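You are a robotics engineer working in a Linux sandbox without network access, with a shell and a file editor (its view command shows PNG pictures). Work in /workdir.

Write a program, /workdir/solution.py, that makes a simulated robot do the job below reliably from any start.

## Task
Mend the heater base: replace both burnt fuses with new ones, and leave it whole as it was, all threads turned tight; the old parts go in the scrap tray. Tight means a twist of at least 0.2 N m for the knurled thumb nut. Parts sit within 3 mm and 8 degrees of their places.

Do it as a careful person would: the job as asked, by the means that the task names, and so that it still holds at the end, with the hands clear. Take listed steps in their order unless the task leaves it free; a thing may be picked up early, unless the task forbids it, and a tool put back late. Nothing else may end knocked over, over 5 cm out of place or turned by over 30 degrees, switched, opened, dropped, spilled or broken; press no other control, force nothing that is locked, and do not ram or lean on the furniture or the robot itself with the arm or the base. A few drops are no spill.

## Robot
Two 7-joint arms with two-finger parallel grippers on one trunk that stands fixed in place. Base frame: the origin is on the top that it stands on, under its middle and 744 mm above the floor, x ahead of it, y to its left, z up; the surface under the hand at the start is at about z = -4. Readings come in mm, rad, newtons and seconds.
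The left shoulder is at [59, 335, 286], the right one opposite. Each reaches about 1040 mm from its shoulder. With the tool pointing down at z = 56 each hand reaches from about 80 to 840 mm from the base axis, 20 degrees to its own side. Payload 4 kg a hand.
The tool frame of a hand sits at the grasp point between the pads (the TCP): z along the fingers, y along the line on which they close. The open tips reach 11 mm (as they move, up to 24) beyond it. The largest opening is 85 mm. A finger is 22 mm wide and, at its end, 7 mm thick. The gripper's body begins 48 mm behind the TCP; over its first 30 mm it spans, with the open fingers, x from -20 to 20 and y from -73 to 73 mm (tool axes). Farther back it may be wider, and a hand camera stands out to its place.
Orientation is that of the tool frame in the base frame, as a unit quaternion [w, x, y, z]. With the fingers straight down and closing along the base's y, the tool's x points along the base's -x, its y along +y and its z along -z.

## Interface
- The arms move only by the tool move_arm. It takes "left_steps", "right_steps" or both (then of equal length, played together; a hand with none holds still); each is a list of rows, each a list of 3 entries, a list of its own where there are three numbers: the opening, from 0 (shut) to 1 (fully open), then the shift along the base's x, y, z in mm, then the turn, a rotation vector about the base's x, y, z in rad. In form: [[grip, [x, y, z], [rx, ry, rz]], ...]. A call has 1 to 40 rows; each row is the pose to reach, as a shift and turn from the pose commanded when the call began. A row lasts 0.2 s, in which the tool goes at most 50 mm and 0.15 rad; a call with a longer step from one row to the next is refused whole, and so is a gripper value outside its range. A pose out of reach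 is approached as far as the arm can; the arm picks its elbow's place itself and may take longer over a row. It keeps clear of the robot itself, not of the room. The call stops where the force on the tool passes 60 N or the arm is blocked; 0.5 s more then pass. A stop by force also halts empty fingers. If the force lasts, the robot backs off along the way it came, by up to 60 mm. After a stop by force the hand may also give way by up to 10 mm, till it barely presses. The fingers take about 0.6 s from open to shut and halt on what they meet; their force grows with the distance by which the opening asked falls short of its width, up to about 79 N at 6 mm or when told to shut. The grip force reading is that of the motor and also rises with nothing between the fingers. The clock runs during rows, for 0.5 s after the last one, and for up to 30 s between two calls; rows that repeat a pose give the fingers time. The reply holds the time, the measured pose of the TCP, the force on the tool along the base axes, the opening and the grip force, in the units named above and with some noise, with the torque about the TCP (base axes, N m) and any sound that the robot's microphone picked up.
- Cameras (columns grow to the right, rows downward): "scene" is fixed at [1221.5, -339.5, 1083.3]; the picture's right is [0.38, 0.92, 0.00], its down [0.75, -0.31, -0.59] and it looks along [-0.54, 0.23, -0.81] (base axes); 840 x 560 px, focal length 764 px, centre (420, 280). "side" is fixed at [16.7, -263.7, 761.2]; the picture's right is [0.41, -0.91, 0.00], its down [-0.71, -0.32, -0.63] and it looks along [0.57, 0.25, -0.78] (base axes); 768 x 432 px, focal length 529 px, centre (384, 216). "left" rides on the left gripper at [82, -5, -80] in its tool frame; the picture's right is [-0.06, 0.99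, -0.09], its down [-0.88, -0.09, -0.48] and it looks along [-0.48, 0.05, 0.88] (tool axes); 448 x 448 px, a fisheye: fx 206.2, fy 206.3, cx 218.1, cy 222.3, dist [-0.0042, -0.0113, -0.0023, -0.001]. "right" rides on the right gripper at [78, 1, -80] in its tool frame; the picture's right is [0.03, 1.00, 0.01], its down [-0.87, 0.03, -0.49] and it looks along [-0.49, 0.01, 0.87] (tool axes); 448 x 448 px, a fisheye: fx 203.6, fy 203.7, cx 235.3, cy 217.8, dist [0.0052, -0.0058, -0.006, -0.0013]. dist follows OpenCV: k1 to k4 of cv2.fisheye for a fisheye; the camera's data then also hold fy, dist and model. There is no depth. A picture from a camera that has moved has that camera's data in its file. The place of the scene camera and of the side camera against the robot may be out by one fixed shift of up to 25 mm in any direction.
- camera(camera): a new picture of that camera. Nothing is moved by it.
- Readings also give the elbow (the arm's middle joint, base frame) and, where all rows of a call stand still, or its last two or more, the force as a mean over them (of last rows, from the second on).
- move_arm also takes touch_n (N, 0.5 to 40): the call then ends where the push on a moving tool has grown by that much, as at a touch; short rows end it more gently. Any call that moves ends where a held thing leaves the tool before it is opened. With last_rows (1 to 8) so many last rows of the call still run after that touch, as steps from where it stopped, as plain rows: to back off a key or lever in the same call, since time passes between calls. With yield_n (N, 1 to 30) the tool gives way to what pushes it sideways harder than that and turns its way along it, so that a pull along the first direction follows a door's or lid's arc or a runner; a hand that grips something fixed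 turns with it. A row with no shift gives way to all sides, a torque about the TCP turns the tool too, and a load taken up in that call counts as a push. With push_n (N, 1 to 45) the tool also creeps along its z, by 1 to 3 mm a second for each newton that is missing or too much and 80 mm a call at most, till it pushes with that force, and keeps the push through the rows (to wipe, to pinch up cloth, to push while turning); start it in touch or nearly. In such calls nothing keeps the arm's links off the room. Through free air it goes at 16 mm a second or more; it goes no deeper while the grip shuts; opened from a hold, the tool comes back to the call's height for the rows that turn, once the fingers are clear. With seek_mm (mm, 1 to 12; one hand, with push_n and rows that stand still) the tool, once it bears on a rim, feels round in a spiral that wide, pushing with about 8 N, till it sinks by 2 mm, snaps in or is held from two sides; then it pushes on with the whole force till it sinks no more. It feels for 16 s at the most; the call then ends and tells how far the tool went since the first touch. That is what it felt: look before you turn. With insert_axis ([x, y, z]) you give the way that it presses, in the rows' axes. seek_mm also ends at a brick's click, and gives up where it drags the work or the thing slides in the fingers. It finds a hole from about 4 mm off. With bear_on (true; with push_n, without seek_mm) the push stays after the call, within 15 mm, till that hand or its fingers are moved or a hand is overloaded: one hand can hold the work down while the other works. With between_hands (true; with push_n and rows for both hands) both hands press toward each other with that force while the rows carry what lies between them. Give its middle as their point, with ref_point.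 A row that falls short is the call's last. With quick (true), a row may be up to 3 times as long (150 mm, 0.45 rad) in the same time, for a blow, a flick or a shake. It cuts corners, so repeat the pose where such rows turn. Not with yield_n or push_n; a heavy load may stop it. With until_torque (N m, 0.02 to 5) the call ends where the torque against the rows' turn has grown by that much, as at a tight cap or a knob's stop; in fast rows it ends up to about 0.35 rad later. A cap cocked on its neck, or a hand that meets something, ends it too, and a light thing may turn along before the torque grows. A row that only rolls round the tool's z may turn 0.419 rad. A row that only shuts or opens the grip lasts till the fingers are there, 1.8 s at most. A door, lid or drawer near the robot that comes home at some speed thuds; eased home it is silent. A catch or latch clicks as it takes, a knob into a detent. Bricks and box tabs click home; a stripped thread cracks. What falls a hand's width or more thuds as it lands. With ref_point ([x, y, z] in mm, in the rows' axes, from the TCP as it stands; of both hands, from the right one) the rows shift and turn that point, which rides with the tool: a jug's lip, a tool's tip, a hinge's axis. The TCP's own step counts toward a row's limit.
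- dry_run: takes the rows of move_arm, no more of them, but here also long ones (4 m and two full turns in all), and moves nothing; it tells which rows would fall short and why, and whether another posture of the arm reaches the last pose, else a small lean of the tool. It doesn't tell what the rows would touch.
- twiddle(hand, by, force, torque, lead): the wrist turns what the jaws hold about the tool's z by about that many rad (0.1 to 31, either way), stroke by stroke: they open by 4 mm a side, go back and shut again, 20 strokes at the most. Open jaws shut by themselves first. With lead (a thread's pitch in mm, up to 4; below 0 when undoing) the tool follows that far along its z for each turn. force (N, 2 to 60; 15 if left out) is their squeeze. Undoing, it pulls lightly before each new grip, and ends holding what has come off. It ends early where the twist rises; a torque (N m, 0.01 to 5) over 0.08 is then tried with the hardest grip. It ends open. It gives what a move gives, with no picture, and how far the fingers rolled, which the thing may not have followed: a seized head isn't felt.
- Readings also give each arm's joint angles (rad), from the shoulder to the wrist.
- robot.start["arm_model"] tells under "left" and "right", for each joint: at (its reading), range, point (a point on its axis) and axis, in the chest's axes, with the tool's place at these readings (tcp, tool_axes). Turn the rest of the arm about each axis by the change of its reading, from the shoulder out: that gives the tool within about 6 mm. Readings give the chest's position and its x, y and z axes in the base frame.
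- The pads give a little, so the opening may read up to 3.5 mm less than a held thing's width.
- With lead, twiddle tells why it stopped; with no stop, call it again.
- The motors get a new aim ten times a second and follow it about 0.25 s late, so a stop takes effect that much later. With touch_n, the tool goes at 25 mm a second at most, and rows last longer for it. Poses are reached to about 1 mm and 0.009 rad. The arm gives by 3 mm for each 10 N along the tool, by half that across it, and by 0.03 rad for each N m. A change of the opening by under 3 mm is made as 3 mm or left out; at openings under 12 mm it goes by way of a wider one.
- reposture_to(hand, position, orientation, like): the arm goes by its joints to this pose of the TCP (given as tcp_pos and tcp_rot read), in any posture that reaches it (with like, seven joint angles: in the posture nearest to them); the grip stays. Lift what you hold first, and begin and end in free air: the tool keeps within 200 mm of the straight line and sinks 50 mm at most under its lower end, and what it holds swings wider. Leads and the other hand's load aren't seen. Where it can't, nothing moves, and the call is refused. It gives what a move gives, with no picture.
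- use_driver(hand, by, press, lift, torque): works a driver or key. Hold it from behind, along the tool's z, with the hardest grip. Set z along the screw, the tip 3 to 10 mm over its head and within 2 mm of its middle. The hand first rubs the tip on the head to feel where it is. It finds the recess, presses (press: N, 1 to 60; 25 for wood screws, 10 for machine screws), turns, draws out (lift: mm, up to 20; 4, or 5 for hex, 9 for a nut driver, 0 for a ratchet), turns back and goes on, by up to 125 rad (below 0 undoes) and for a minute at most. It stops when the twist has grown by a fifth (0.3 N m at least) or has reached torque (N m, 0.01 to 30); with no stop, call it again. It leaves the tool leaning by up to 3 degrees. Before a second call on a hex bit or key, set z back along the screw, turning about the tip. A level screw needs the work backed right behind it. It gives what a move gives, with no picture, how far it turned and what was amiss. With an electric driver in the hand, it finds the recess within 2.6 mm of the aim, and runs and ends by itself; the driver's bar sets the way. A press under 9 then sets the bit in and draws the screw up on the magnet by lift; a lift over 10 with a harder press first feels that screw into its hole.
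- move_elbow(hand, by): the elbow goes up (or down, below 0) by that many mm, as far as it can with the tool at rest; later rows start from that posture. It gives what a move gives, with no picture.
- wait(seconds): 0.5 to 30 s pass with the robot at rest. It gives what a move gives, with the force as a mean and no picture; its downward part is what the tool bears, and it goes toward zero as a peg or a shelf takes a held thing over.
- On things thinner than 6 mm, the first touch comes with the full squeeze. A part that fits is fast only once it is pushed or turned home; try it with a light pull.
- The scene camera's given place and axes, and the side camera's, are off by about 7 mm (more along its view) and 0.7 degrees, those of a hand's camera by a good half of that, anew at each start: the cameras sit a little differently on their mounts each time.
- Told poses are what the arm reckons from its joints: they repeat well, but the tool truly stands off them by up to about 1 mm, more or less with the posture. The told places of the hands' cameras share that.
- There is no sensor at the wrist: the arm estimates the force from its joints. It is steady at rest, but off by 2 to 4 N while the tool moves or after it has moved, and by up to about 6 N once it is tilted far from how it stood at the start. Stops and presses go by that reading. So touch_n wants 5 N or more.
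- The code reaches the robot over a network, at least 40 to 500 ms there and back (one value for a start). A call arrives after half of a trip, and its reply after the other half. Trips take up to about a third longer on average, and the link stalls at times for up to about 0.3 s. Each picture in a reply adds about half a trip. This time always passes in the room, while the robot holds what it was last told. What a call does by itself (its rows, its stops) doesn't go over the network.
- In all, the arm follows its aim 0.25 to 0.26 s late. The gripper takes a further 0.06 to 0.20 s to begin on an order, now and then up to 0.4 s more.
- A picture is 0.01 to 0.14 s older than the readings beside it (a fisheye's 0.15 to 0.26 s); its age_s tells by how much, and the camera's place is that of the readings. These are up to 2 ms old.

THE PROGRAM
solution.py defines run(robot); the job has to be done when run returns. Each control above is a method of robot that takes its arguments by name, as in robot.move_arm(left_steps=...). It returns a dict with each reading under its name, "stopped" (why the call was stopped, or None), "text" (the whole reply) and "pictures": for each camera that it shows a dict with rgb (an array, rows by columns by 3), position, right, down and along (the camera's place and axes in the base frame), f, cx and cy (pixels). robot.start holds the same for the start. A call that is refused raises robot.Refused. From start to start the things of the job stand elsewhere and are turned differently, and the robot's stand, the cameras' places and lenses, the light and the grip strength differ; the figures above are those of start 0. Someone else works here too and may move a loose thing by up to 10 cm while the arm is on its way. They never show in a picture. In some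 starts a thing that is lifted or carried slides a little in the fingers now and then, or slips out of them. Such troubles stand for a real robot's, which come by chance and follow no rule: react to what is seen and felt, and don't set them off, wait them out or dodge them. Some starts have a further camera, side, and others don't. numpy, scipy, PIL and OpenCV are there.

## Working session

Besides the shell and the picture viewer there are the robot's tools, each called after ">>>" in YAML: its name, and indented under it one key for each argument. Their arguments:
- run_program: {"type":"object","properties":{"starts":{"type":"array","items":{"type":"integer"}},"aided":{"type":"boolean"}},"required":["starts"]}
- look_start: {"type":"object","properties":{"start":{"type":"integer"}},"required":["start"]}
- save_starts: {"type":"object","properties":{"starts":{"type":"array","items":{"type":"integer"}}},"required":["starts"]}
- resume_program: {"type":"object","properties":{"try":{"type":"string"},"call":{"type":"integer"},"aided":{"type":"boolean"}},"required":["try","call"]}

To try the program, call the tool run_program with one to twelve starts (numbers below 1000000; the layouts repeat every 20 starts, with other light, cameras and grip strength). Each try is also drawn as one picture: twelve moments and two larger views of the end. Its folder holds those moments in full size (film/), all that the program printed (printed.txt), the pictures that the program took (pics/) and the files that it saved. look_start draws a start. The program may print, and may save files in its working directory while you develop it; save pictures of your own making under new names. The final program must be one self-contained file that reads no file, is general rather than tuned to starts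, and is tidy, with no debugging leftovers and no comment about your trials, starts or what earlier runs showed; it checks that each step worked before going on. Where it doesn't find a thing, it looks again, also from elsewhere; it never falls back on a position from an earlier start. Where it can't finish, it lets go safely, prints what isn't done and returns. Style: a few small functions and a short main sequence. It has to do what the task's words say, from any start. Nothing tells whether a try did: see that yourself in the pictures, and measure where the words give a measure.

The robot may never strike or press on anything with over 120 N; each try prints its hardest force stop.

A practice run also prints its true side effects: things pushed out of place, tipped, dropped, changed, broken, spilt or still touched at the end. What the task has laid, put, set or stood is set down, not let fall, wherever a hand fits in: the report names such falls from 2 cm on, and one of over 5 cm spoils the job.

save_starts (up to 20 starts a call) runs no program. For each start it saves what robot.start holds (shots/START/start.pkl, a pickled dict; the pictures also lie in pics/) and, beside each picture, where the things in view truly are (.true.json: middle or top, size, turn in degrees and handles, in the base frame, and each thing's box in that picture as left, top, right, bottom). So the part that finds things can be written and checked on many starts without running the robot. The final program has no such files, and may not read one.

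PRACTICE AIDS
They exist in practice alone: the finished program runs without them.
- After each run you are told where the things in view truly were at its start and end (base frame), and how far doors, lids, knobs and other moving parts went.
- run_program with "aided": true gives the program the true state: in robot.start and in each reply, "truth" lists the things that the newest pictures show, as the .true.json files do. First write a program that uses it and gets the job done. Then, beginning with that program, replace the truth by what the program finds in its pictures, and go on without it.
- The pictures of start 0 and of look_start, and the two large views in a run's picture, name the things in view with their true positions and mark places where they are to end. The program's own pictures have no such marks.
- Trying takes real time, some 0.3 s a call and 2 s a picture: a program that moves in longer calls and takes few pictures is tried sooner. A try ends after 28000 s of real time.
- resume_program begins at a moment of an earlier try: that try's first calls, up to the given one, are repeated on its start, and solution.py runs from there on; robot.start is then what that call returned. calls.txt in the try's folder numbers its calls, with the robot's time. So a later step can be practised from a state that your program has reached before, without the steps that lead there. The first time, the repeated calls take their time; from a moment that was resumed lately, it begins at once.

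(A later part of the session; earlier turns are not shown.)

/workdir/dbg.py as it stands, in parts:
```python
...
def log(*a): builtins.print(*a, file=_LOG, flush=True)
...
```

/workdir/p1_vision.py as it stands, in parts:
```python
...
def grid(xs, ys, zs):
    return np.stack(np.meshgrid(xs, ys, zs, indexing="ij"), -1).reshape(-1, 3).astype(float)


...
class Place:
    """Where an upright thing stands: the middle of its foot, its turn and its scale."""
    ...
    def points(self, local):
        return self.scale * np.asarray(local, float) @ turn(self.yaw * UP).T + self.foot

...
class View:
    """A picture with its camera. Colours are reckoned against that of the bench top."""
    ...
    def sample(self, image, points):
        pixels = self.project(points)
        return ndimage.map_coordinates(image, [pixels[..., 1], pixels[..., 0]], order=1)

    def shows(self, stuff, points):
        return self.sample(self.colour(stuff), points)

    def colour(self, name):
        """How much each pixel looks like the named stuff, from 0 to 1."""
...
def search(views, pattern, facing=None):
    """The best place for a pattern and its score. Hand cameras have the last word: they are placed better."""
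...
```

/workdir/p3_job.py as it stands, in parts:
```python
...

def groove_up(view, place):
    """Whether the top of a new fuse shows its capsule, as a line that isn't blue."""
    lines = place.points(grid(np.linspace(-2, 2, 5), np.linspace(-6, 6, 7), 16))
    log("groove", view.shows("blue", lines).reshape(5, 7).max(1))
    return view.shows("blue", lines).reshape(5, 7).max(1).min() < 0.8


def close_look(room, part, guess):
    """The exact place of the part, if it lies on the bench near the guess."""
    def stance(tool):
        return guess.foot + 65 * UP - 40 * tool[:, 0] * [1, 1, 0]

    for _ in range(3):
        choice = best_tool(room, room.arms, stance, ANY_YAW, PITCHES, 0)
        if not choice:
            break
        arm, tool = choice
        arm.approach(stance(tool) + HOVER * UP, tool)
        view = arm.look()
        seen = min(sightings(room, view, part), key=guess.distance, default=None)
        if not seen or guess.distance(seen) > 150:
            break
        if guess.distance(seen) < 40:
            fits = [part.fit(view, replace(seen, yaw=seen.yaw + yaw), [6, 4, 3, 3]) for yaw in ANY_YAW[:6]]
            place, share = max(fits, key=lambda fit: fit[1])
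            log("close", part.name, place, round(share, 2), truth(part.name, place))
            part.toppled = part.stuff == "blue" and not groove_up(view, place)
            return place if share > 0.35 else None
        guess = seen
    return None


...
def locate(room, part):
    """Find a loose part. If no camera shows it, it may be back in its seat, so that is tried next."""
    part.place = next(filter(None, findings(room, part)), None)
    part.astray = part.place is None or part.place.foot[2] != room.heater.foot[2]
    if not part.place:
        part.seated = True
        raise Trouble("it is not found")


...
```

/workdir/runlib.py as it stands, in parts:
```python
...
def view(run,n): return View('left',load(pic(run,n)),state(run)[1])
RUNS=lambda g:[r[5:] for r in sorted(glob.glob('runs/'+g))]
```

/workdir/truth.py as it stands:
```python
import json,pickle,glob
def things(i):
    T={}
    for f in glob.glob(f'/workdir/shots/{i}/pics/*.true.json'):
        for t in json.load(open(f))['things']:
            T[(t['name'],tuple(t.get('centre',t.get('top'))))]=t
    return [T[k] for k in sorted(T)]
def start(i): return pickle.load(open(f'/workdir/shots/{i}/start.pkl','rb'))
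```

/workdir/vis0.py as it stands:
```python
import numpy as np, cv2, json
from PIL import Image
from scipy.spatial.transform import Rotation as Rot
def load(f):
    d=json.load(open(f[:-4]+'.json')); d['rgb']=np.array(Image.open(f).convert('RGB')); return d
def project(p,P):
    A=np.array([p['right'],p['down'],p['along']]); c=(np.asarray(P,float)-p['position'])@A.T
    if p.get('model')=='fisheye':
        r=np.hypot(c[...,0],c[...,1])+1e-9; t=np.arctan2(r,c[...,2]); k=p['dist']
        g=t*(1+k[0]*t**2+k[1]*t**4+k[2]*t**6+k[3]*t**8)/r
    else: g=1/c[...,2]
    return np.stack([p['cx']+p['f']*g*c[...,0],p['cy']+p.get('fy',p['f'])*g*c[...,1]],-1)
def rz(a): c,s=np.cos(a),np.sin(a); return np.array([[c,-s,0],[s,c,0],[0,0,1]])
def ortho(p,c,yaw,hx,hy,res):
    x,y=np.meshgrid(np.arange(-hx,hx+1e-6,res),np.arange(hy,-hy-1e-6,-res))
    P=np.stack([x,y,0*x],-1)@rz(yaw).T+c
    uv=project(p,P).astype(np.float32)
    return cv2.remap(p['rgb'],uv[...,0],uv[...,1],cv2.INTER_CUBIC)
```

```bash
cd /workdir; cat t_mock.py; cat t_mock_extra.py; cat dbg.py; cat build.sh; ls -la tmp/mock_* | head -30
```

```text
"""kinematic mock: python t_mock.py layout[:seed] ...   (seed>0 jiggles things)"""
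import sys,os
os.environ['OMP_NUM_THREADS']=os.environ['OPENBLAS_NUM_THREADS']='1'
src=open('t_map.py').read(); exec(src[:src.index("if __name__=='__main__':\n  tiles")])
cv2.setNumThreads(1)
class Mock:
    class Refused(Exception): pass
    def __init__(s,i,seed):
        s.room,T=mock(i); s.start=start(i+20*(seed%2)); s.rng=np.random.default_rng(seed*100+i); s.seed=seed; s.n=0; s.L=[]
        s.q={a.side:np.array(s.start[a.side+'_joint angles']) for a in s.room.arms}; s.open={'left':85,'right':85}; s.held={'left':None,'right':None}
        H=s.room.heater
        s.things=[['thumb nut',H.at([0,0,53])],['clamp bar',H.at([0,0,41])],['burnt fuse',H.at([0,24,32])],['burnt fuse',H.at([0,-24,32])]]+[['new fuse',Place(np.r_[t['centre'][:2],-4.],np.radians(t['yaw']),H.scale)] for t in T if 'new' in t['name']]
        if seed>1:
            t=s.things[4+seed%2]
            for _ in range(50):
                a=s.rng.uniform(0,6.3); p=t[1].foot+s.rng.uniform(40,100)*np.array([np.cos(a),np.sin(a),0])
                if s.room.distance(p[None])[0]>18 and np.linalg.norm(p-s.things[5-seed%2][1].foot)>40: t[1]=Place(p,s.rng.uniform(0,6.3),H.scale); break
        s.worst=99; s.length=0; s.over=0
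    def arm(s,side): return s.room.arms[side=='right']
    def pose(s,side): _,_,p,R=s.arm(side).chain(s.q[side][None]); return p[0],Rotation.from_matrix(R[0]).as_matrix()
    def reply(s,stopped=None):
        s.n+=1; r=dict(stopped=stopped,text='')
        for k in s.q:
            p,R=s.pose(k); r.update({k+'_tcp_pos':p,k+'_tcp_rot':np.roll(Rotation.from_matrix(R).as_quat(),1),k+'_joint angles':s.q[k],k+'_grip_width':s.held[k][3] if s.held[k] else s.open[k],k+'_finger_force':30*bool(s.held[k]),k+'_moment':[0,0,1.0*bool(s.held[k])]})
            if s.held[k]:
                t,rel,dy,_=s.held[k]; t[1]=Place(p+R@rel,heading(R)+dy,t[1].scale)
        return r
    def check(s,side,path):
        o='left' if side=='right' else 'right'; c=s.room.clearance(s.arm(side),path,[s.q[o]]).min()
        if c<s.worst: s.worst=c; s.worst_at=s.n
    def reposture_to(s,hand,position,orientation,like):
        q,ok=s.arm(hand).solve(np.array(position),Rotation.from_quat(np.roll(orientation,-1)).as_matrix(),np.array(like))
        path=np.linspace(s.q[hand],q[0],12)
        if s.n>6: s.check(hand,path)
        if s.held[hand]: s.length+=np.linalg.norm(np.diff(s.arm(hand).chain(path)[2],axis=0),axis=1).sum()
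        s.q[hand]=q[0]; s.L.append('#%d %s to %s pitch %.2f q7 %.1f'%(s.n,hand[0],np.round(position),s.pose(hand)[1][2,0],q[0][6])); return s.reply()
    def move_arm(s,left_steps=None,right_steps=None,touch_n=None,until_torque=None):
        k='left' if left_steps else 'right'; g,d,w=(left_steps or right_steps)[-1]; p,R=s.pose(k); p=p+d; R=turn(w)@R; stop=None; g*=85
        if touch_n:
            low=(p+R@s.held[k][1]) if s.held[k] else p+23.8*R[:,2]; H=s.room.heater
            floor=H.points([0,0,{'t':59,'c':41}.get(s.held[k][0][0][0],32)])[2] if s.held[k] and np.linalg.norm((low-H.foot)[:2])<40 else -4
            if abs(g-12)<.1: floor=H.points([0,0,68])[2]
            if low[2]<floor: p=p+(floor-low[2])*UP; stop='asked'
        if until_torque and until_torque<1: stop='asked'
        q,ok=s.arm(k).solve(p,R,s.q[k]); s.q[k]=np.clip(q[0],[-9,-2.2,-9,0,-9,-2.08,-3],[9,2.2,9,2.55,9,2.08,3])
        if np.linalg.norm((p-s.room.heater.foot)[:2])>40: s.check(k,q)
        if s.held[k] and g>s.held[k][3]: s.L.append('   put %s %s'%(s.held[k][0][0],s.held[k][0][1].foot.round())); s.held[k]=None
        elif not s.held[k] and g<s.open[k]:
            tip=p+23.8*R[:,2]; t=min(s.things,key=lambda t:np.linalg.norm(t[1].foot+8*UP-tip))
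            if np.linalg.norm(t[1].foot+8*UP-tip)<12:
                w=t[1].scale*{'t':26.4,'c':24.8}.get(t[0][0],18 if abs(np.sin(heading(R)-t[1].yaw))>.7 else 24)
                if g<w: s.held[k]=(t,(t[1].foot-p)@R,t[1].yaw-heading(R),w)
        s.open[k]=g; return s.reply(stop)
    def camera(s,camera):
        pic=dict(s.start['pictures'][camera])
        if camera in HANDS:
            R0=Rotation.from_quat(np.roll(s.start[camera+'_tcp_rot'],-1)).as_matrix(); p,R=s.pose(camera); M=R@R0.T
            pic['position']=p+M@(np.array(pic['position'])-s.start[camera+'_tcp_pos'])
            for a in ('right','down','along'): pic[a]=M@pic[a]
            pic['rgb']=np.zeros((16,16,3))
        return dict(pictures={camera:pic})
def jig(p,k): return Place(p.foot*[1,1,0]+k*np.r_[M.rng.normal(0,1,2),0],p.yaw+k*M.rng.normal(0,.004),p.scale)
def search(views,pattern,facing=None):
    r=M.room; return (jig(r.heater,1) if pattern is HEATER else jig(r.tray,2) if pattern is TRAY else jig(r.leaflet,8)),.8
def refine(views,pattern,place): return (place if pattern is HEATER else jig(M.room.leaflet,6)),1
def calibrate(views,heater): return replace(M.room.heater),np.zeros(6)
def align(view,solids,place,reaches):
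    if solids is HEATER_BODY: return replace(M.room.heater),.6-.02*abs(place.foot[2]+4)
    t=min(M.things,key=lambda t:np.linalg.norm(t[1].foot-place.foot))[1]
    return Place(t.foot,place.yaw+wrapped(t.yaw-place.yaw,np.pi),t.scale),.8*(t.distance(place)<15)
def sightings(room,view,part):
    return [t[1] for t in M.things if t[0]==part.name and t[1].foot[2]<5 and view.project(t[1].foot).min()>0 and t[1].distance(M.room.tray)>50]
def truth(*a): return ''
def print(*a): M.L.append('>>> '+' '.join(map(str,a))); M.out.append('#%d '%M.n+a[0])
if os.path.exists('t_mock_extra.py'): exec(open('t_mock_extra.py').read())
def one(arg):
    global M
    i,seed=(list(map(int,arg.split(':')))+[0])[:2]; M=Mock(i,seed); M.out=[]
    try: run(M)
    except Exception as e:
        import traceback; M.L.append(traceback.format_exc()); M.out.append('CRASH '+repr(e))
    open('tmp/mock_%s.txt'%arg,'w').write('\n'.join(M.L))
    side=[l.split()[1] for l in M.L if l[0]=='#'][-1]
    return '%-6s %s calls %d carry %4.0f worst %3.0f@%d %s'%(arg,side,M.n,M.length,M.worst,M.worst_at,' | '.join(M.out[:1]+M.out[1:][-1:]))
if __name__=='__main__':
    import multiprocessing as mp, builtins
    with mp.Pool(os.cpu_count()) as P:
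        for o in P.imap(one,sys.argv[1:]): builtins.print(o,flush=True)
_travel=Arm.travel
def travel(self,p,R):
    try: return _travel(self,p,R)
    except Trouble as e:
        g,ok=self.solve(p,R); ends=np.array([self.joints,g[0]]); o=self.room.other(self)
        c,r=self.balls(np.linspace(*ends,30)); d=self.room.distance(c)-r
        raise Trouble('NOWAY %s %s -> %s %s q7 %s ends %s %s direct %.0f ball %d other at %s'%(self.side,*self.chain(ends)[2].round(),ok,ends[:,6].round(1),self.room.clearance(self,ends).round(),self.room.clearance(self,ends,[o.joints]).round(),d.min(),d.min(0).argmin(),o.position.round()))
Arm.travel=travel
def groove_up(view,place): return True
def rummage(*a): return None


# ---- DEBUG
import builtins
_LOG = open('log.txt', 'w')
def log(*a): builtins.print(*a, file=_LOG, flush=True)
def print(*a): log('>>>', *a); builtins.print('#%d' % SPY.n, *a)
class Spy:
    def __init__(s, robot): s.r = robot; s.start = robot.start; s.Refused = robot.Refused; s.n = 0; s.truth = robot.start.get('truth')
    def __getattr__(s, name):
        def call(**kw):
            import sys
            s.n += 1
            f = sys._getframe(1); who = []
            while f and f.f_code.co_name not in ('run', '_run'): who.append(f.f_code.co_name); f = f.f_back
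            try: r = getattr(s.r, name)(**kw)
            except s.Refused as e:
                log('#%d %s REFUSED %s' % (s.n, name, e)); raise
            if name == 'camera':
                s.truth = r.get('truth'); log('#%d pic %s %s' % (s.n, kw['camera'], '<'.join(who[:4]))); return r
            k = kw.get('hand') or ('left' if 'left_steps' in kw else 'right')
            extra = [l for l in r['text'].split('\n') if not l.startswith(('left_', 'right_', 'chest', 't:')) and 'joints allow' not in l]
            extra = ' | '.join(extra).replace('the force on the tool changed by as much as was asked; the commanded pose now lies on the row\'s line, as far along as the tool got', 'TOUCH')
            log('#%d %s %s t%.0f' % (s.n, k[0], '<'.join(who[:4]), r['t']), r[k + '_tcp_pos'], 'F', r[k + '_ft_force'], 'Mz', r[k + '_moment'][2], 'w', r[k + '_grip_width'], r[k + '_finger_force'], 'q3,7', r[k + '_joint angles'][2::4], extra)
            return r
        return call
_run = run
def run(robot):
    global SPY
    SPY = Spy(robot)
    try: _run(SPY)
    except Exception as e:
        import traceback; log(traceback.format_exc()); print('CRASH', repr(e))
np.set_printoptions(suppress=True, precision=2, linewidth=200)
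Place.__repr__ = lambda s: '<%s %.1f %.3f>' % (s.foot, np.degrees(s.yaw), s.scale)
def truth(name, place):
    T = [t for t in (SPY.truth or []) if name in t['name'] and 'centre' in t]
    if not T: return ''
    t = min(T, key=lambda t: np.linalg.norm((t['centre'] - place.foot)[:2]))
    return 'ERR %s %.0f tilt %s' % ((place.foot - t['centre'])[:2], np.degrees(wrapped(place.yaw - np.radians(t['yaw']), np.pi)), t.get('tilt'))
def save(room):
    log('STATE', repr(dict(heater=(room.heater.foot.tolist(), float(room.heater.yaw), float(room.heater.scale)), side=room.fitter.side, mount=room.fitter.mount.tolist())))
cd /workdir && cat p1_vision.py p2_motion.py p3_job.py dbg.py > solution.py && python -c "import ast;ast.parse(open('solution.py').read())"
-rw-r--r-- 1 agent agent 13750 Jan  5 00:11 tmp/mock_0.txt
-rw-r--r-- 1 agent agent 12822 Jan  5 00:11 tmp/mock_1.txt
-rw-r--r-- 1 agent agent 23154 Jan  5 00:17 tmp/mock_10.txt
-rw-r--r-- 1 agent agent 23054 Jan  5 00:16 tmp/mock_11.txt
-rw-r--r-- 1 agent agent 14313 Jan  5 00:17 tmp/mock_12.txt
-rw-r--r-- 1 agent agent 14060 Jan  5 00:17 tmp/mock_13.txt
-rw-r--r-- 1 agent agent 13481 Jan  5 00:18 tmp/mock_14.txt
-rw-r--r-- 1 agent agent 13388 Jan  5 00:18 tmp/mock_15.txt
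-rw-r--r-- 1 agent agent 13667 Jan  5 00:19 tmp/mock_16.txt
-rw-r--r-- 1 agent agent 14492 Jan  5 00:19 tmp/mock_17.txt
-rw-r--r-- 1 agent agent  3285 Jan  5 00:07 tmp/mock_18.txt
-rw-r--r-- 1 agent agent  3479 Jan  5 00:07 tmp/mock_19.txt
-rw-r--r-- 1 agent agent 25061 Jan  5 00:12 tmp/mock_2.txt
-rw-r--r-- 1 agent agent 15220 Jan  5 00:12 tmp/mock_3.txt
-rw-r--r-- 1 agent agent 12529 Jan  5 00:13 tmp/mock_4.txt
-rw-r--r-- 1 agent agent 18122 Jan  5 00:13 tmp/mock_5.txt
-rw-r--r-- 1 agent agent 21302 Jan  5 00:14 tmp/mock_6.txt
-rw-r--r-- 1 agent agent 11673 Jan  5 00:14 tmp/mock_7.txt
-rw-r--r-- 1 agent agent 13878 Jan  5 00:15 tmp/mock_8.txt
-rw-r--r-- 1 agent agent 13171 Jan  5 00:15 tmp/mock_9.txt
```

```bash
cd /workdir; grep -h ">>>" tmp/mock_{0,1,2,5,6,10,11}.txt | cut -c1-200 | sort | uniq -c | head -30; tail -30 tmp/mock_0.txt
```

```text
     27 >>> clamp bar: it can't be gripped where it lies
     41 >>> new fuse: it can't be gripped where it lies
      3 >>> stopped, as the clamp bar could not be moved; not done: insert clamp bar, screw_on thumb nut
      2 >>> stopped, as the new fuse could not be moved; not done: insert new fuse, insert clamp bar, screw_on thumb nut
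      8 >>> thumb nut: it can't be gripped where it lies
#977 r to [312.  36. 116.] pitch 0.00 q7 -1.0
#979 r to [352.  36.  83.] pitch 0.00 q7 -1.2
#986 r to [352.  36.  83.] pitch 0.00 q7 -1.2
   put new fuse [352.  36.  -4.]
#992 r to [312.  36. 116.] pitch 0.00 q7 -1.0
#994 r to [352.  36.  83.] pitch -0.00 q7 -1.2
#1001 r to [352.  36.  83.] pitch -0.00 q7 -1.2
   put new fuse [352.  36.  -4.]
#1007 r to [312.  36. 116.] pitch 0.00 q7 -1.0
#1009 r to [352.  36.  83.] pitch 0.00 q7 -1.2
#1016 r to [352.  36.  83.] pitch -0.00 q7 -1.2
   put new fuse [352.  36.  -4.]
#1022 r to [312.  36. 116.] pitch 0.00 q7 -1.0
#1024 r to [352.  36.  83.] pitch 0.00 q7 -1.2
#1031 r to [352.  36.  83.] pitch 0.00 q7 -1.2
   put new fuse [352.  36.  -4.]
#1037 r to [312.  36. 116.] pitch 0.00 q7 -1.0
#1039 r to [352.  36.  83.] pitch 0.00 q7 -1.2
#1046 r to [352.  36.  83.] pitch -0.00 q7 -1.2
   put new fuse [352.  36.  -4.]
#1052 r to [312.  36. 116.] pitch 0.00 q7 -1.0
#1054 r to [352.  36.  83.] pitch 0.00 q7 -1.2
#1061 r to [352.  36.  83.] pitch -0.00 q7 -1.2
   put new fuse [352.  36.  -4.]
#1067 r to [312.  36. 116.] pitch 0.00 q7 -1.0
#1069 r to [352.  36.  83.] pitch 0.00 q7 -1.2
#1076 r to [352.  36.  83.] pitch 0.00 q7 -1.2
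   put new fuse [352.  36.  -4.]
>>> new fuse: it can't be gripped where it lies
>>> stopped, as the new fuse could not be moved; not done: insert new fuse, insert clamp bar, screw_on thumb nut
```

```bash
cd /workdir; python - <<'E'
s=open('p3_job.py').read()
s=s.replace('''    part.astray = part.place is None or part.place.foot[2] != room.heater.foot[2]
''','''    part.astray = part.place is None or abs(part.place.foot[2] - room.heater.foot[2]) > 0.01
''')
open('p3_job.py','w').write(s)
s=open('t_mock.py').read()
s=s.replace("return Place(t.foot,place.yaw+wrapped","return Place(np.r_[t.foot[:2],place.foot[2]],place.yaw+wrapped")
open('t_mock.py','w').write(s)
E
time timeout 500 python t_mock.py $(seq 0 19)
```

```text
0      r calls 208 carry 1910 worst   3@78 
1      l calls 199 carry 2056 worst   4@84 
2      l calls 224 carry 2602 worst   3@111 
3      r calls 213 carry 1861 worst   4@97 
4      r calls 203 carry 1707 worst   4@94 
5      r calls 251 carry 3460 worst   4@86 
6      r calls 213 carry 1950 worst   4@74 
7      l calls 199 carry 1864 worst   4@84 
8      l calls 234 carry 2215 worst   1@83 
9      l calls 220 carry 1926 worst   3@107 
10     r calls 212 carry 2113 worst  -2@103 
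11     r calls 213 carry 2207 worst   1@85 
12     r calls 203 carry 2138 worst   4@99 
13     l calls 197 carry 2089 worst   0@104 
14     r calls 217 carry 1786 worst   4@79 
15     r calls 241 carry 3616 worst   3@182 
16     l calls 234 carry 2072 worst   4@83 
17     r calls 186 carry 1673 worst   3@98 
18     l calls 209 carry 1872 worst   5@98 
19     r calls 259 carry 5293 worst   0@180 
real	1m25.958s
user	2m40.180s
sys	0m2.456s
```

```bash
cd /workdir; head -5 tmp/burnt.txt; wc -l tmp/burnt.txt; cat runlib.py; cat t_cal.py; cat t_survey.py; cat t_tone.py | head -40; cat pic.py sheet.py short.py
```

```text
runs/017_start60/pics/198_right.png runs/017_start61/pics/207_left.png runs/017_start62/pics/205_left.png runs/017_start63/pics/199_right.png runs/017_start69/pics/201_left.png runs/017_start75/pics/310_right.png
1 tmp/burnt.txt
from t_swing import *
from vis0 import load
from pic import pic
import glob,re
np.set_printoptions(suppress=True,precision=2,linewidth=200)
def state(run):
    for l in open(f'runs/{run}/log.txt'):
        m=re.match(r'<\[(.*?)\] ([-\d.]+) ([\d.]+)> \[(.*?)\]',l)
        if m: return Place(np.array(m.group(1).split(),float),np.radians(float(m.group(2))),float(m.group(3))),np.array(m.group(4).split(),float)
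def calls(run,pat): return [m.group(1) for m in re.finditer(r'^#(\d+) pic .*'+pat,open(f'runs/{run}/log.txt').read(),re.M)]
def view(run,n): return View('left',load(pic(run,n)),state(run)[1])
RUNS=lambda g:[r[5:] for r in sorted(glob.glob('runs/'+g))]
from p1_vision import *
from data import *
import sys,time
np.set_printoptions(suppress=True,linewidth=220,precision=2)
for r in CAL[int(sys.argv[1])::2]:
    H=[(n,f) for n,f in pics(r) if n in HANDS][-6:]
    V=[View(n,load(f)) for n,f in H]; c,y,s=true_heater(r); t0=time.time()
    h0,q=refine(V[:3],HEATER,Place(c+[8,-8,0],y+.03,1))
    h,m,sh,v=calibrate(V,h0)
    e=Place(c,y,1).local(h.foot)
    V=[View(n,load(f),m) for n,f in H[3:]]
    single=[h.local(align(w,HEATER_BODY,h,[4,3])[0].foot)[:2] for w in V]
    print(num(r),'coarse',(h0.foot-c)[:2],'%.3f'%(h0.scale-s),'fine',e[:2],'%.2f %.3f'%(np.degrees(h.yaw-y),h.scale-s),m[:3],'bar',v[10:12],'%.2f'%np.mean(sh),*single,'%.0fs'%(time.time()-t0))
from p1_vision import *
from truth import *
import time,sys
for i in range(int(sys.argv[1]),int(sys.argv[2])):
    d=start(i); t0=time.time()
    V=[View(n,p) for n,p in d['pictures'].items() if n!='side' or i%2]
    T=things(i); g=lambda n:[t for t in T if n in t['name']][0]
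    out=str(i)
    for n,pat in (('leaf',LEAFLET),('bar',HEATER),('tray',TRAY)):
        pl,sc=search(V,pat); t=g(n); c=np.array(t.get('centre',t.get('top'))); y=np.radians(t['yaw']); s=1
        if n=='leaf': c=c+turn(y*UP)@[0,-t['size'][1]/2,0]; s=t['size'][0]/420
        if n=='bar': s=g('base')['size'][0]/220
        e=(pl.foot-c)@turn(y*UP)
        out+=' | %s %.2f e %4.0f %4.0f yaw %3.0f s %5.2f'%(n,sc,e[0],e[1],np.degrees(wrapped(pl.yaw-y,np.pi if n=='tray' else 2*np.pi)),pl.scale-s)
    print(out,'%.1fs'%(time.time()-t0),flush=True)
from runlib import *
for run in RUNS('01[47]_*'):
    c=calls(run,'hover_over_seat<take')
    if len(c)<2: continue
    H,_=state(run); v=view(run,c[1]); H=align(v,HEATER_BODY,H,[5,3,3])[0]; o=run[-2:]
    def tone(v,P):
        P=H.points(P); r,b,l=(np.median(v.sample(a,P)) for a in (v.red,v.blue,v.light)); return ' | %5.2f %5.2f %5.2f'%(r,r-b,l)
    o+=tone(v,grid([-6.5,6.5],[-32,-24,-16,16,24,32],50))+tone(v,grid([-45,-30,20],[-22,22],24))+tone(v,grid([-90,-60,50],[-62,62],16))+tone(v,grid([-100,-80],[-29,29],33))+tone(view(run,c[0]),grid([-6,6],[-28,28],53))
    c=calls(run,'insert<move')
    if len(c)>1: o+=tone(view(run,c[1]),grid([-6.5,6.5],[-32,-24,-16],50))
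    print(o)
import sys,re,glob
def pic(run,n):
    ns=[int(m.group(1)) for m in re.finditer(r'^#(\d+) pic',open(f'runs/{run}/log.txt').read(),re.M)]
    fs=sorted((f for f in glob.glob(f'runs/{run}/pics/*.png') if '/000_' not in f),key=lambda f:int(f.split('/')[-1].split('_')[0]))
    return fs[max(k for k,m in enumerate(ns) if m<=int(n))]
if __name__=='__main__': print(*[pic(sys.argv[1],n) for n in sys.argv[2:]])
import sys
from PIL import Image, ImageDraw
# usage: sheet.py out cols scale [crop=l,t,r,b] files...
out,cols,scale=sys.argv[1],int(sys.argv[2]),float(sys.argv[3]); fs=sys.argv[4:]
crop=None
if fs[0].startswith('crop='): crop=tuple(map(int,fs[0][5:].split(','))); fs=fs[1:]
ims=[]
for f in fs:
    im=Image.open(f).convert('RGB')
    if crop: im=im.crop(crop)
    im=im.resize((int(im.width*scale),int(im.height*scale)),Image.BICUBIC)
    p=f.split('/'); ImageDraw.Draw(im).text((3,3),(p[1]+' ' if len(p)>2 else '')+p[-1],fill=(255,0,255)); ims.append(im)
w=max(i.width for i in ims);h=max(i.height for i in ims)
W=Image.new('RGB',(w*cols,h*((len(ims)+cols-1)//cols)))
for k,im in enumerate(ims): W.paste(im,(w*(k%cols),h*(k//cols)))
W.save(out)
import sys,re
for l in open(sys.argv[1]):
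    l=l.rstrip()
    l=re.sub(r'call<|follow<shift<|<genexpr><|reposture<|look<','',l)
    l=re.sub(r'stopped in row \d+ \(\w+ hand\): ','',l).replace(', ',' ')
    m=re.match(r'#(\d+)',l)
    if m: n=int(m.group(1))
    if len(sys.argv)>2:
        if int(sys.argv[2])<=n<=int(sys.argv[3]): print(l[:330])
    elif not m or not re.search(r'(\] |\]|TOUCH| pic .*)$',l): print(('' if m else '%d '%n)+l[:330])
```

```bash
cd /workdir; cat > t_col.py <<'E'
from runlib import *
import sys
fs=open('tmp/burnt.txt').read().split()
rows=[]
for f in fs:
    v=View('left',load(f)); 
    c=lambda a:a[110:340,110:340]
    rows.append(np.hstack([c(v.rgb)]+[c(np.dstack([v.colour(n)*255]*3)) for n in ('burnt','brass','blue')]))
im=np.hstack([np.vstack(rows[:3]),np.vstack(rows[3:])])
cv2.imwrite('tmp/col.png',im[...,::-1].clip(0,255).astype(np.uint8))
E
python t_col.py; grep -n "close new" runs/017_start6[0-3]/log.txt | head; grep -B1 "close new" runs/017_start60/log.txt; head -20 t_swing.py
```

```text
runs/017_start60/log.txt:289:close new fuse <[415.69 138.23  -4.3 ] 156.7 0.954> 0.47 ERR [-2.31  0.23] -3 tilt 0
runs/017_start60/log.txt:312:close new fuse <[352.04  60.96  -4.3 ] -168.0 0.954> 0.64 ERR [ 0.04 -0.04] 1 tilt 0
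runs/017_start60/log.txt:338:close new fuse <[235.16 -55.93  -4.3 ] -71.7 0.954> 0.6 ERR [1.16 0.07] 3 tilt 0
runs/017_start61/log.txt:226:close new fuse <[294.96 -96.42  -4.4 ] 64.3 1.061> 0.48 ERR [-3.04 -2.42] -1 tilt 0
runs/017_start61/log.txt:255:close new fuse <[506.92 203.18  -4.4 ] 150.6 1.061> 0.59 ERR [-1.08  1.18] 2 tilt 0
runs/017_start62/log.txt:230:close new fuse <[262.82 203.53  -0.6 ] -170.7 1.027> 0.69 ERR [-1.18  1.53] -2 tilt 0
runs/017_start62/log.txt:252:close new fuse <[350.57 251.66  -0.6 ] -169.6 1.027> 0.64 ERR [-2.43 -0.34] 0 tilt 0
runs/017_start62/log.txt:277:close new fuse <[170.91 110.96  -0.6 ] 127.3 1.027> 0.58 ERR [-0.09 -1.04] 4 tilt 0
runs/017_start62/log.txt:299:close new fuse <[352.46 252.11  -0.6 ] 151.4 1.027> 0.55 ERR [-0.54  0.11] -1 tilt 0
runs/017_start63/log.txt:219:close new fuse <[505.24 145.84  -0.1 ] -87.2 0.974> 0.81 ERR [-2.76 -0.16] -1 tilt 0
#267 pic right look<close_look<locate<take
close new fuse <[415.69 138.23  -4.3 ] 156.7 0.954> 0.47 ERR [-2.31  0.23] -3 tilt 0
--
#288 pic right look<close_look<locate<take
close new fuse <[352.04  60.96  -4.3 ] -168.0 0.954> 0.64 ERR [ 0.04 -0.04] 1 tilt 0
--
#309 pic right look<close_look<locate<take
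close new fuse <[235.16 -55.93  -4.3 ] -71.7 0.954> 0.6 ERR [1.16 0.07] 3 tilt 0
exec(open('p1_vision.py').read()+open('p2_motion.py').read())
from truth import *
class R: pass
def mock(i):
    r=R(); r.start=start(i); room=Room(r,[]); T=things(i); g=lambda n:[t for t in T if n in t['name']][0]
    L=g('leaf'); y=np.radians(L['yaw'])
    room.leaflet=Place(np.array([*L['centre'][:2],0])+turn(y*UP)@[0,-L['size'][1]/2,0],y,L['size'][0]/420)
    room.heater=Place(np.array([*g('bar')['centre'][:2],-4.]),np.radians(g('base')['yaw']),g('base')['size'][0]/220)
    t=g('tray'); room.tray=Place(np.array([*t.get('top',t.get('centre'))[:2],-4.]),np.radians(t['yaw']))
    return room,T
if __name__=='__main__':
  for i in range(20):
    room,T=mock(i); o=''
    for arm in room.arms:
        spot=room.heater.foot[None]+75*UP; tool=arm.easy_tools(spot); q,ok=arm.solve(spot,tool)
        rh,rt=(np.linalg.norm((t.foot-arm.shoulder)[:2]) for t in (room.heater,room.tray))
        c=[]
        for q3 in (-.45,-.3,0,.3,.45):
            s=q[0].copy(); s[2]=q3; c.append(room.clearance(arm,arm.solve(spot+60*UP,tool,s)[0]*1)[0])
            cen,rad=arm.balls(arm.solve(spot,tool,s)[0]); c[-1]=(room.distance(cen)-rad)[0,-8:].min()
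```

View /workdir/tmp/col.png

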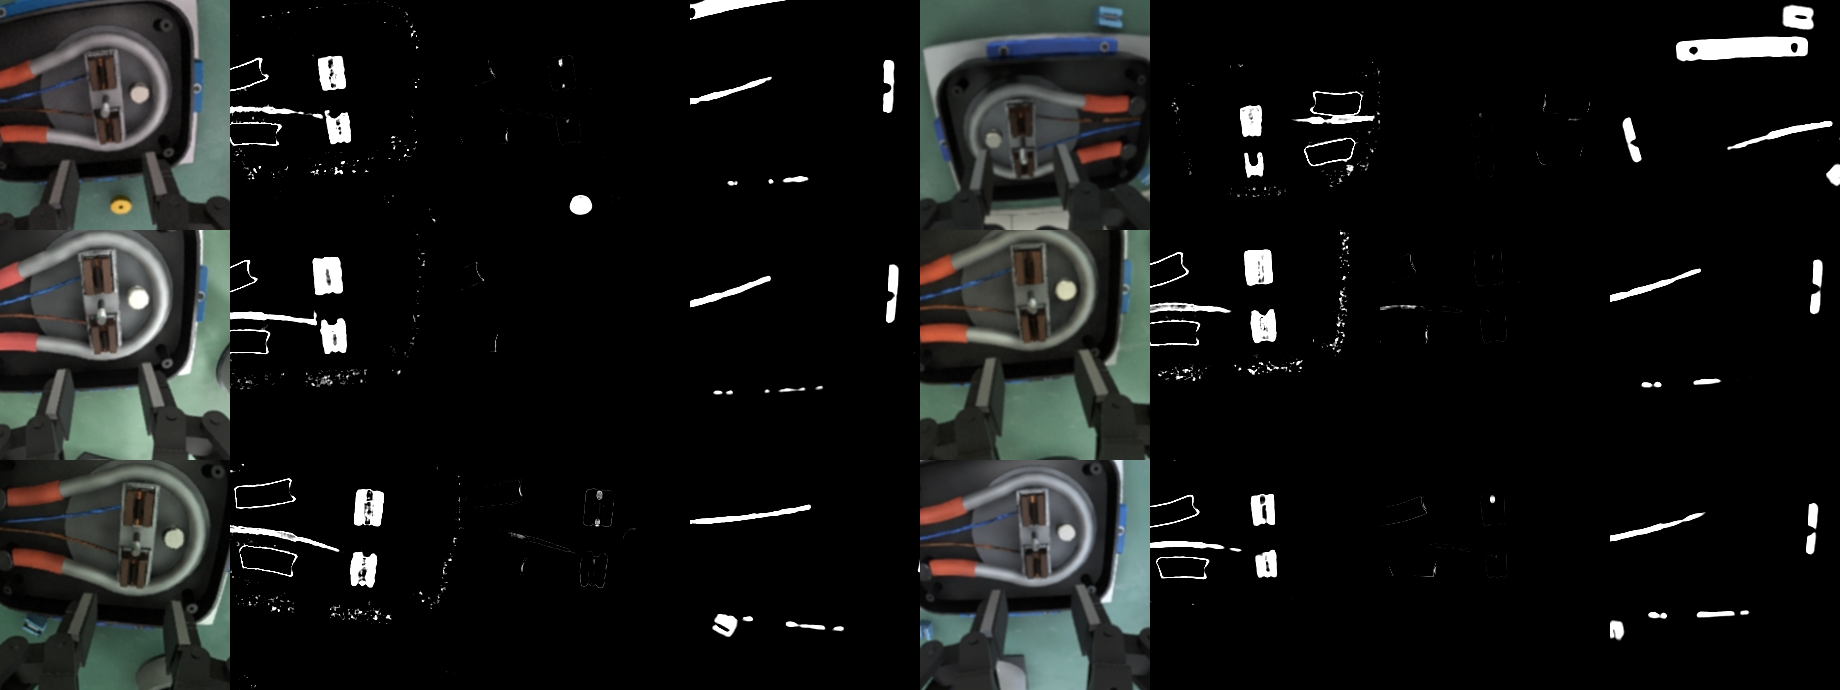

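```bash
cd /workdir; cat > t_groove.py <<'E'
from runlib import *
tiles=[]
for run in RUNS('01[4-9]_*'):
    L=open(f'runs/{run}/log.txt').read()
    for m in re.finditer(r'#(\d+) pic (\w+) .*\nclose new fuse <\[(.*?)\] ([-\d.]+) ([\d.]+)> ([\d.]+)(.*)',L):
        pl=Place(np.array(m.group(3).split(),float),np.radians(float(m.group(4))),float(m.group(5)))
        v=view(run,m.group(1))
        fitter=re.search(r'pic (\w+) .*measure',L).group(1)
        if fitter!=m.group(2): v.mount=np.zeros(6)
        P=pl.points(grid(np.linspace(-14,14,57),np.linspace(-16,16,65),17))
        im=np.stack([v.sample(v.rgb[...,k],P) for k in range(3)],1).reshape(57,65,3)
        b=v.shows('blue',P).reshape(57,65)
        lines=pl.points(grid(np.linspace(-2,2,5),np.linspace(-6,6,7),16))
        g=v.shows('blue',lines).reshape(5,7).max(1).min()
        t=np.vstack([im,np.dstack([b*255]*3)]).astype(np.uint8).copy(); t=cv2.resize(t,None,fx=1.8,fy=1.8)
        cv2.putText(t,'%s %.2f'%(run[-2:],g),(2,12),0,.45,(255,255,0)); tiles.append(t)
while len(tiles)%14: tiles.append(tiles[0]*0)
cv2.imwrite('tmp/g.png',np.vstack([np.hstack(tiles[k:k+14]) for k in range(0,len(tiles),14)])[...,::-1])
E
python t_groove.py; (python t_survey.py 0 20 > tmp/sv0.txt & python t_survey.py 20 40 > tmp/sv1.txt; wait); cat tmp/sv0.txt tmp/sv1.txt | awk -F'|' '{print substr($1,1,3) $3}'
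```

```text
0  bar 1.45 e   -2   -2 yaw   1 s -0.02 
1  bar 1.43 e    2    8 yaw   0 s -0.05 
2  bar 1.79 e   -1   -2 yaw  -0 s -0.02 
3  bar 1.75 e    1   -2 yaw  -0 s -0.02 
4  bar 0.87 e    0   -3 yaw   0 s -0.02 
5  bar 1.68 e   -3   -4 yaw   1 s -0.02 
6  bar 0.79 e    1    2 yaw  -0 s -0.04 
7  bar 2.14 e   -1   -1 yaw   0 s -0.01 
8  bar 0.84 e    8   -4 yaw  -1 s -0.01 
9  bar 1.04 e    1    0 yaw  -0 s -0.05 
10  bar 0.58 e    2    6 yaw   0 s -0.04 
11  bar 1.88 e    0   -2 yaw  -0 s -0.00 
12  bar 1.14 e   -0   -1 yaw  -0 s -0.04 
13  bar 0.83 e   -1    2 yaw   0 s -0.04 
14  bar 0.66 e    6    4 yaw   0 s -0.04 
15  bar 1.48 e    1    2 yaw  -0 s -0.04 
16  bar 1.31 e   -4    1 yaw   3 s -0.00 
17  bar 1.19 e    4   -3 yaw   0 s -0.03 
18  bar 1.36 e    6    3 yaw  -0 s -0.03 
19  bar 1.38 e   -9   -5 yaw   0 s  0.00 
20  bar 0.83 e   -7   -0 yaw   1 s -0.06 
21  bar 1.76 e   -0    2 yaw   0 s -0.03 
22  bar 1.25 e    2   -1 yaw  -0 s -0.01 
23  bar 1.69 e   -4   -2 yaw  -0 s -0.01 
24  bar 0.73 e    5   -4 yaw  -0 s -0.04 
25  bar 1.25 e   -3   -5 yaw   1 s -0.02 
26  bar 1.08 e   -2   -3 yaw   0 s -0.01 
27  bar 1.74 e   -2   -4 yaw  -1 s -0.03 
28  bar 1.01 e    7    5 yaw  -1 s -0.01 
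29  bar 1.19 e    1   -2 yaw  -2 s -0.06 
30  bar 0.85 e    6    3 yaw  -1 s -0.04 
31  bar 2.17 e    3    3 yaw   0 s -0.02 
32  bar 1.41 e   -2   -3 yaw  -1 s -0.02 
33  bar 1.20 e    3   -3 yaw   0 s -0.02 
34  bar 0.51 e    3   -5 yaw  -0 s -0.02 
35  bar 1.30 e    4   -5 yaw  -0 s -0.02 
36  bar 0.91 e    3   -1 yaw   0 s -0.03 
37  bar 1.39 e    4    2 yaw   0 s -0.04 
38  bar 1.24 e    6    4 yaw   0 s -0.06 
39  bar 1.47 e   -3    2 yaw   0 s -0.04 
```

View /workdir/tmp/g.png

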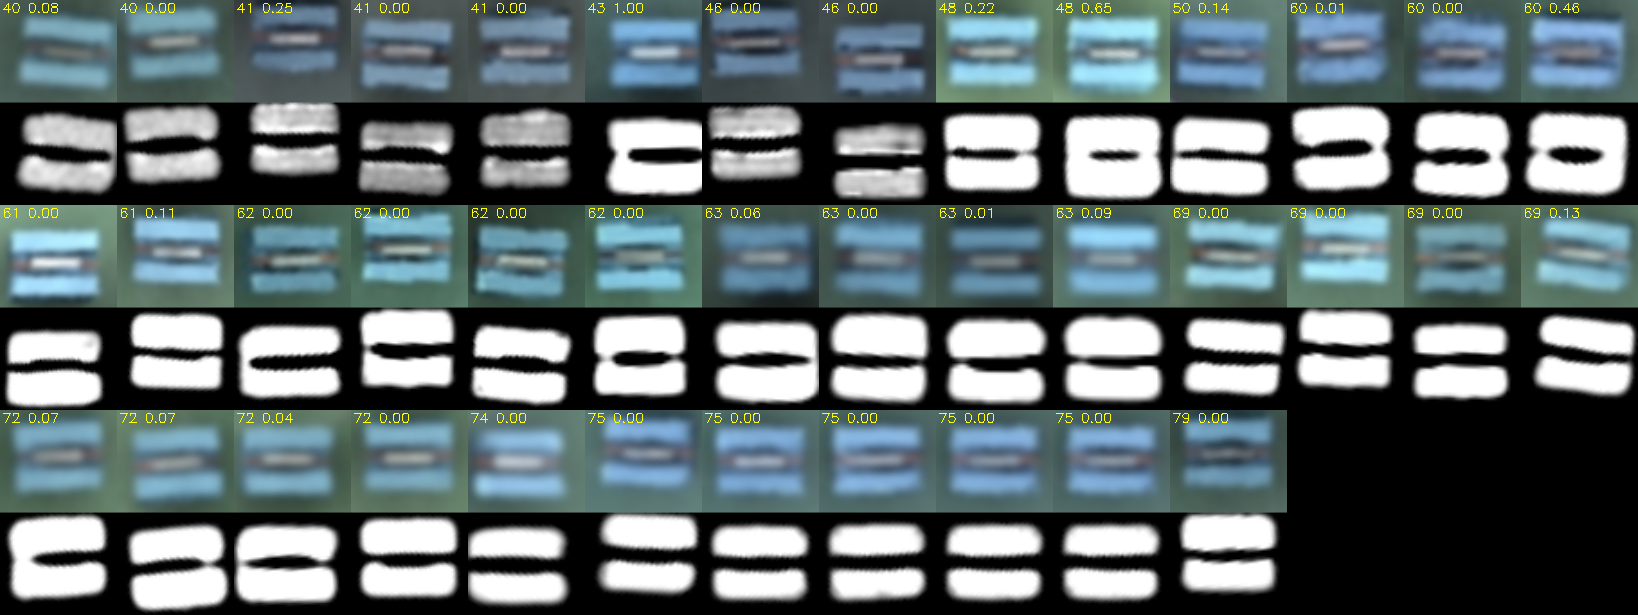

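```bash
cd /workdir; python - <<'E'
s=open('p3_job.py').read()
a=s.index('def groove_up'); b=s.index('def close_look')
s=s[:a]+'''def groove_up(view, place):
    """Whether the top of a new fuse shows its capsule, as a middle line that isn't blue."""
    lines = view.shows("blue", place.points(grid(np.arange(-7, 8), [-3, -1, 1, 3], 16))).reshape(15, 4).mean(1)
    log("groove", round(lines[5:10].min() / lines.max(), 2))
    return lines[5:10].min() < 0.5 * lines.max()


'''+s[b:]
open('p3_job.py','w').write(s)
E
sh build.sh
```

```text
(no output)
```

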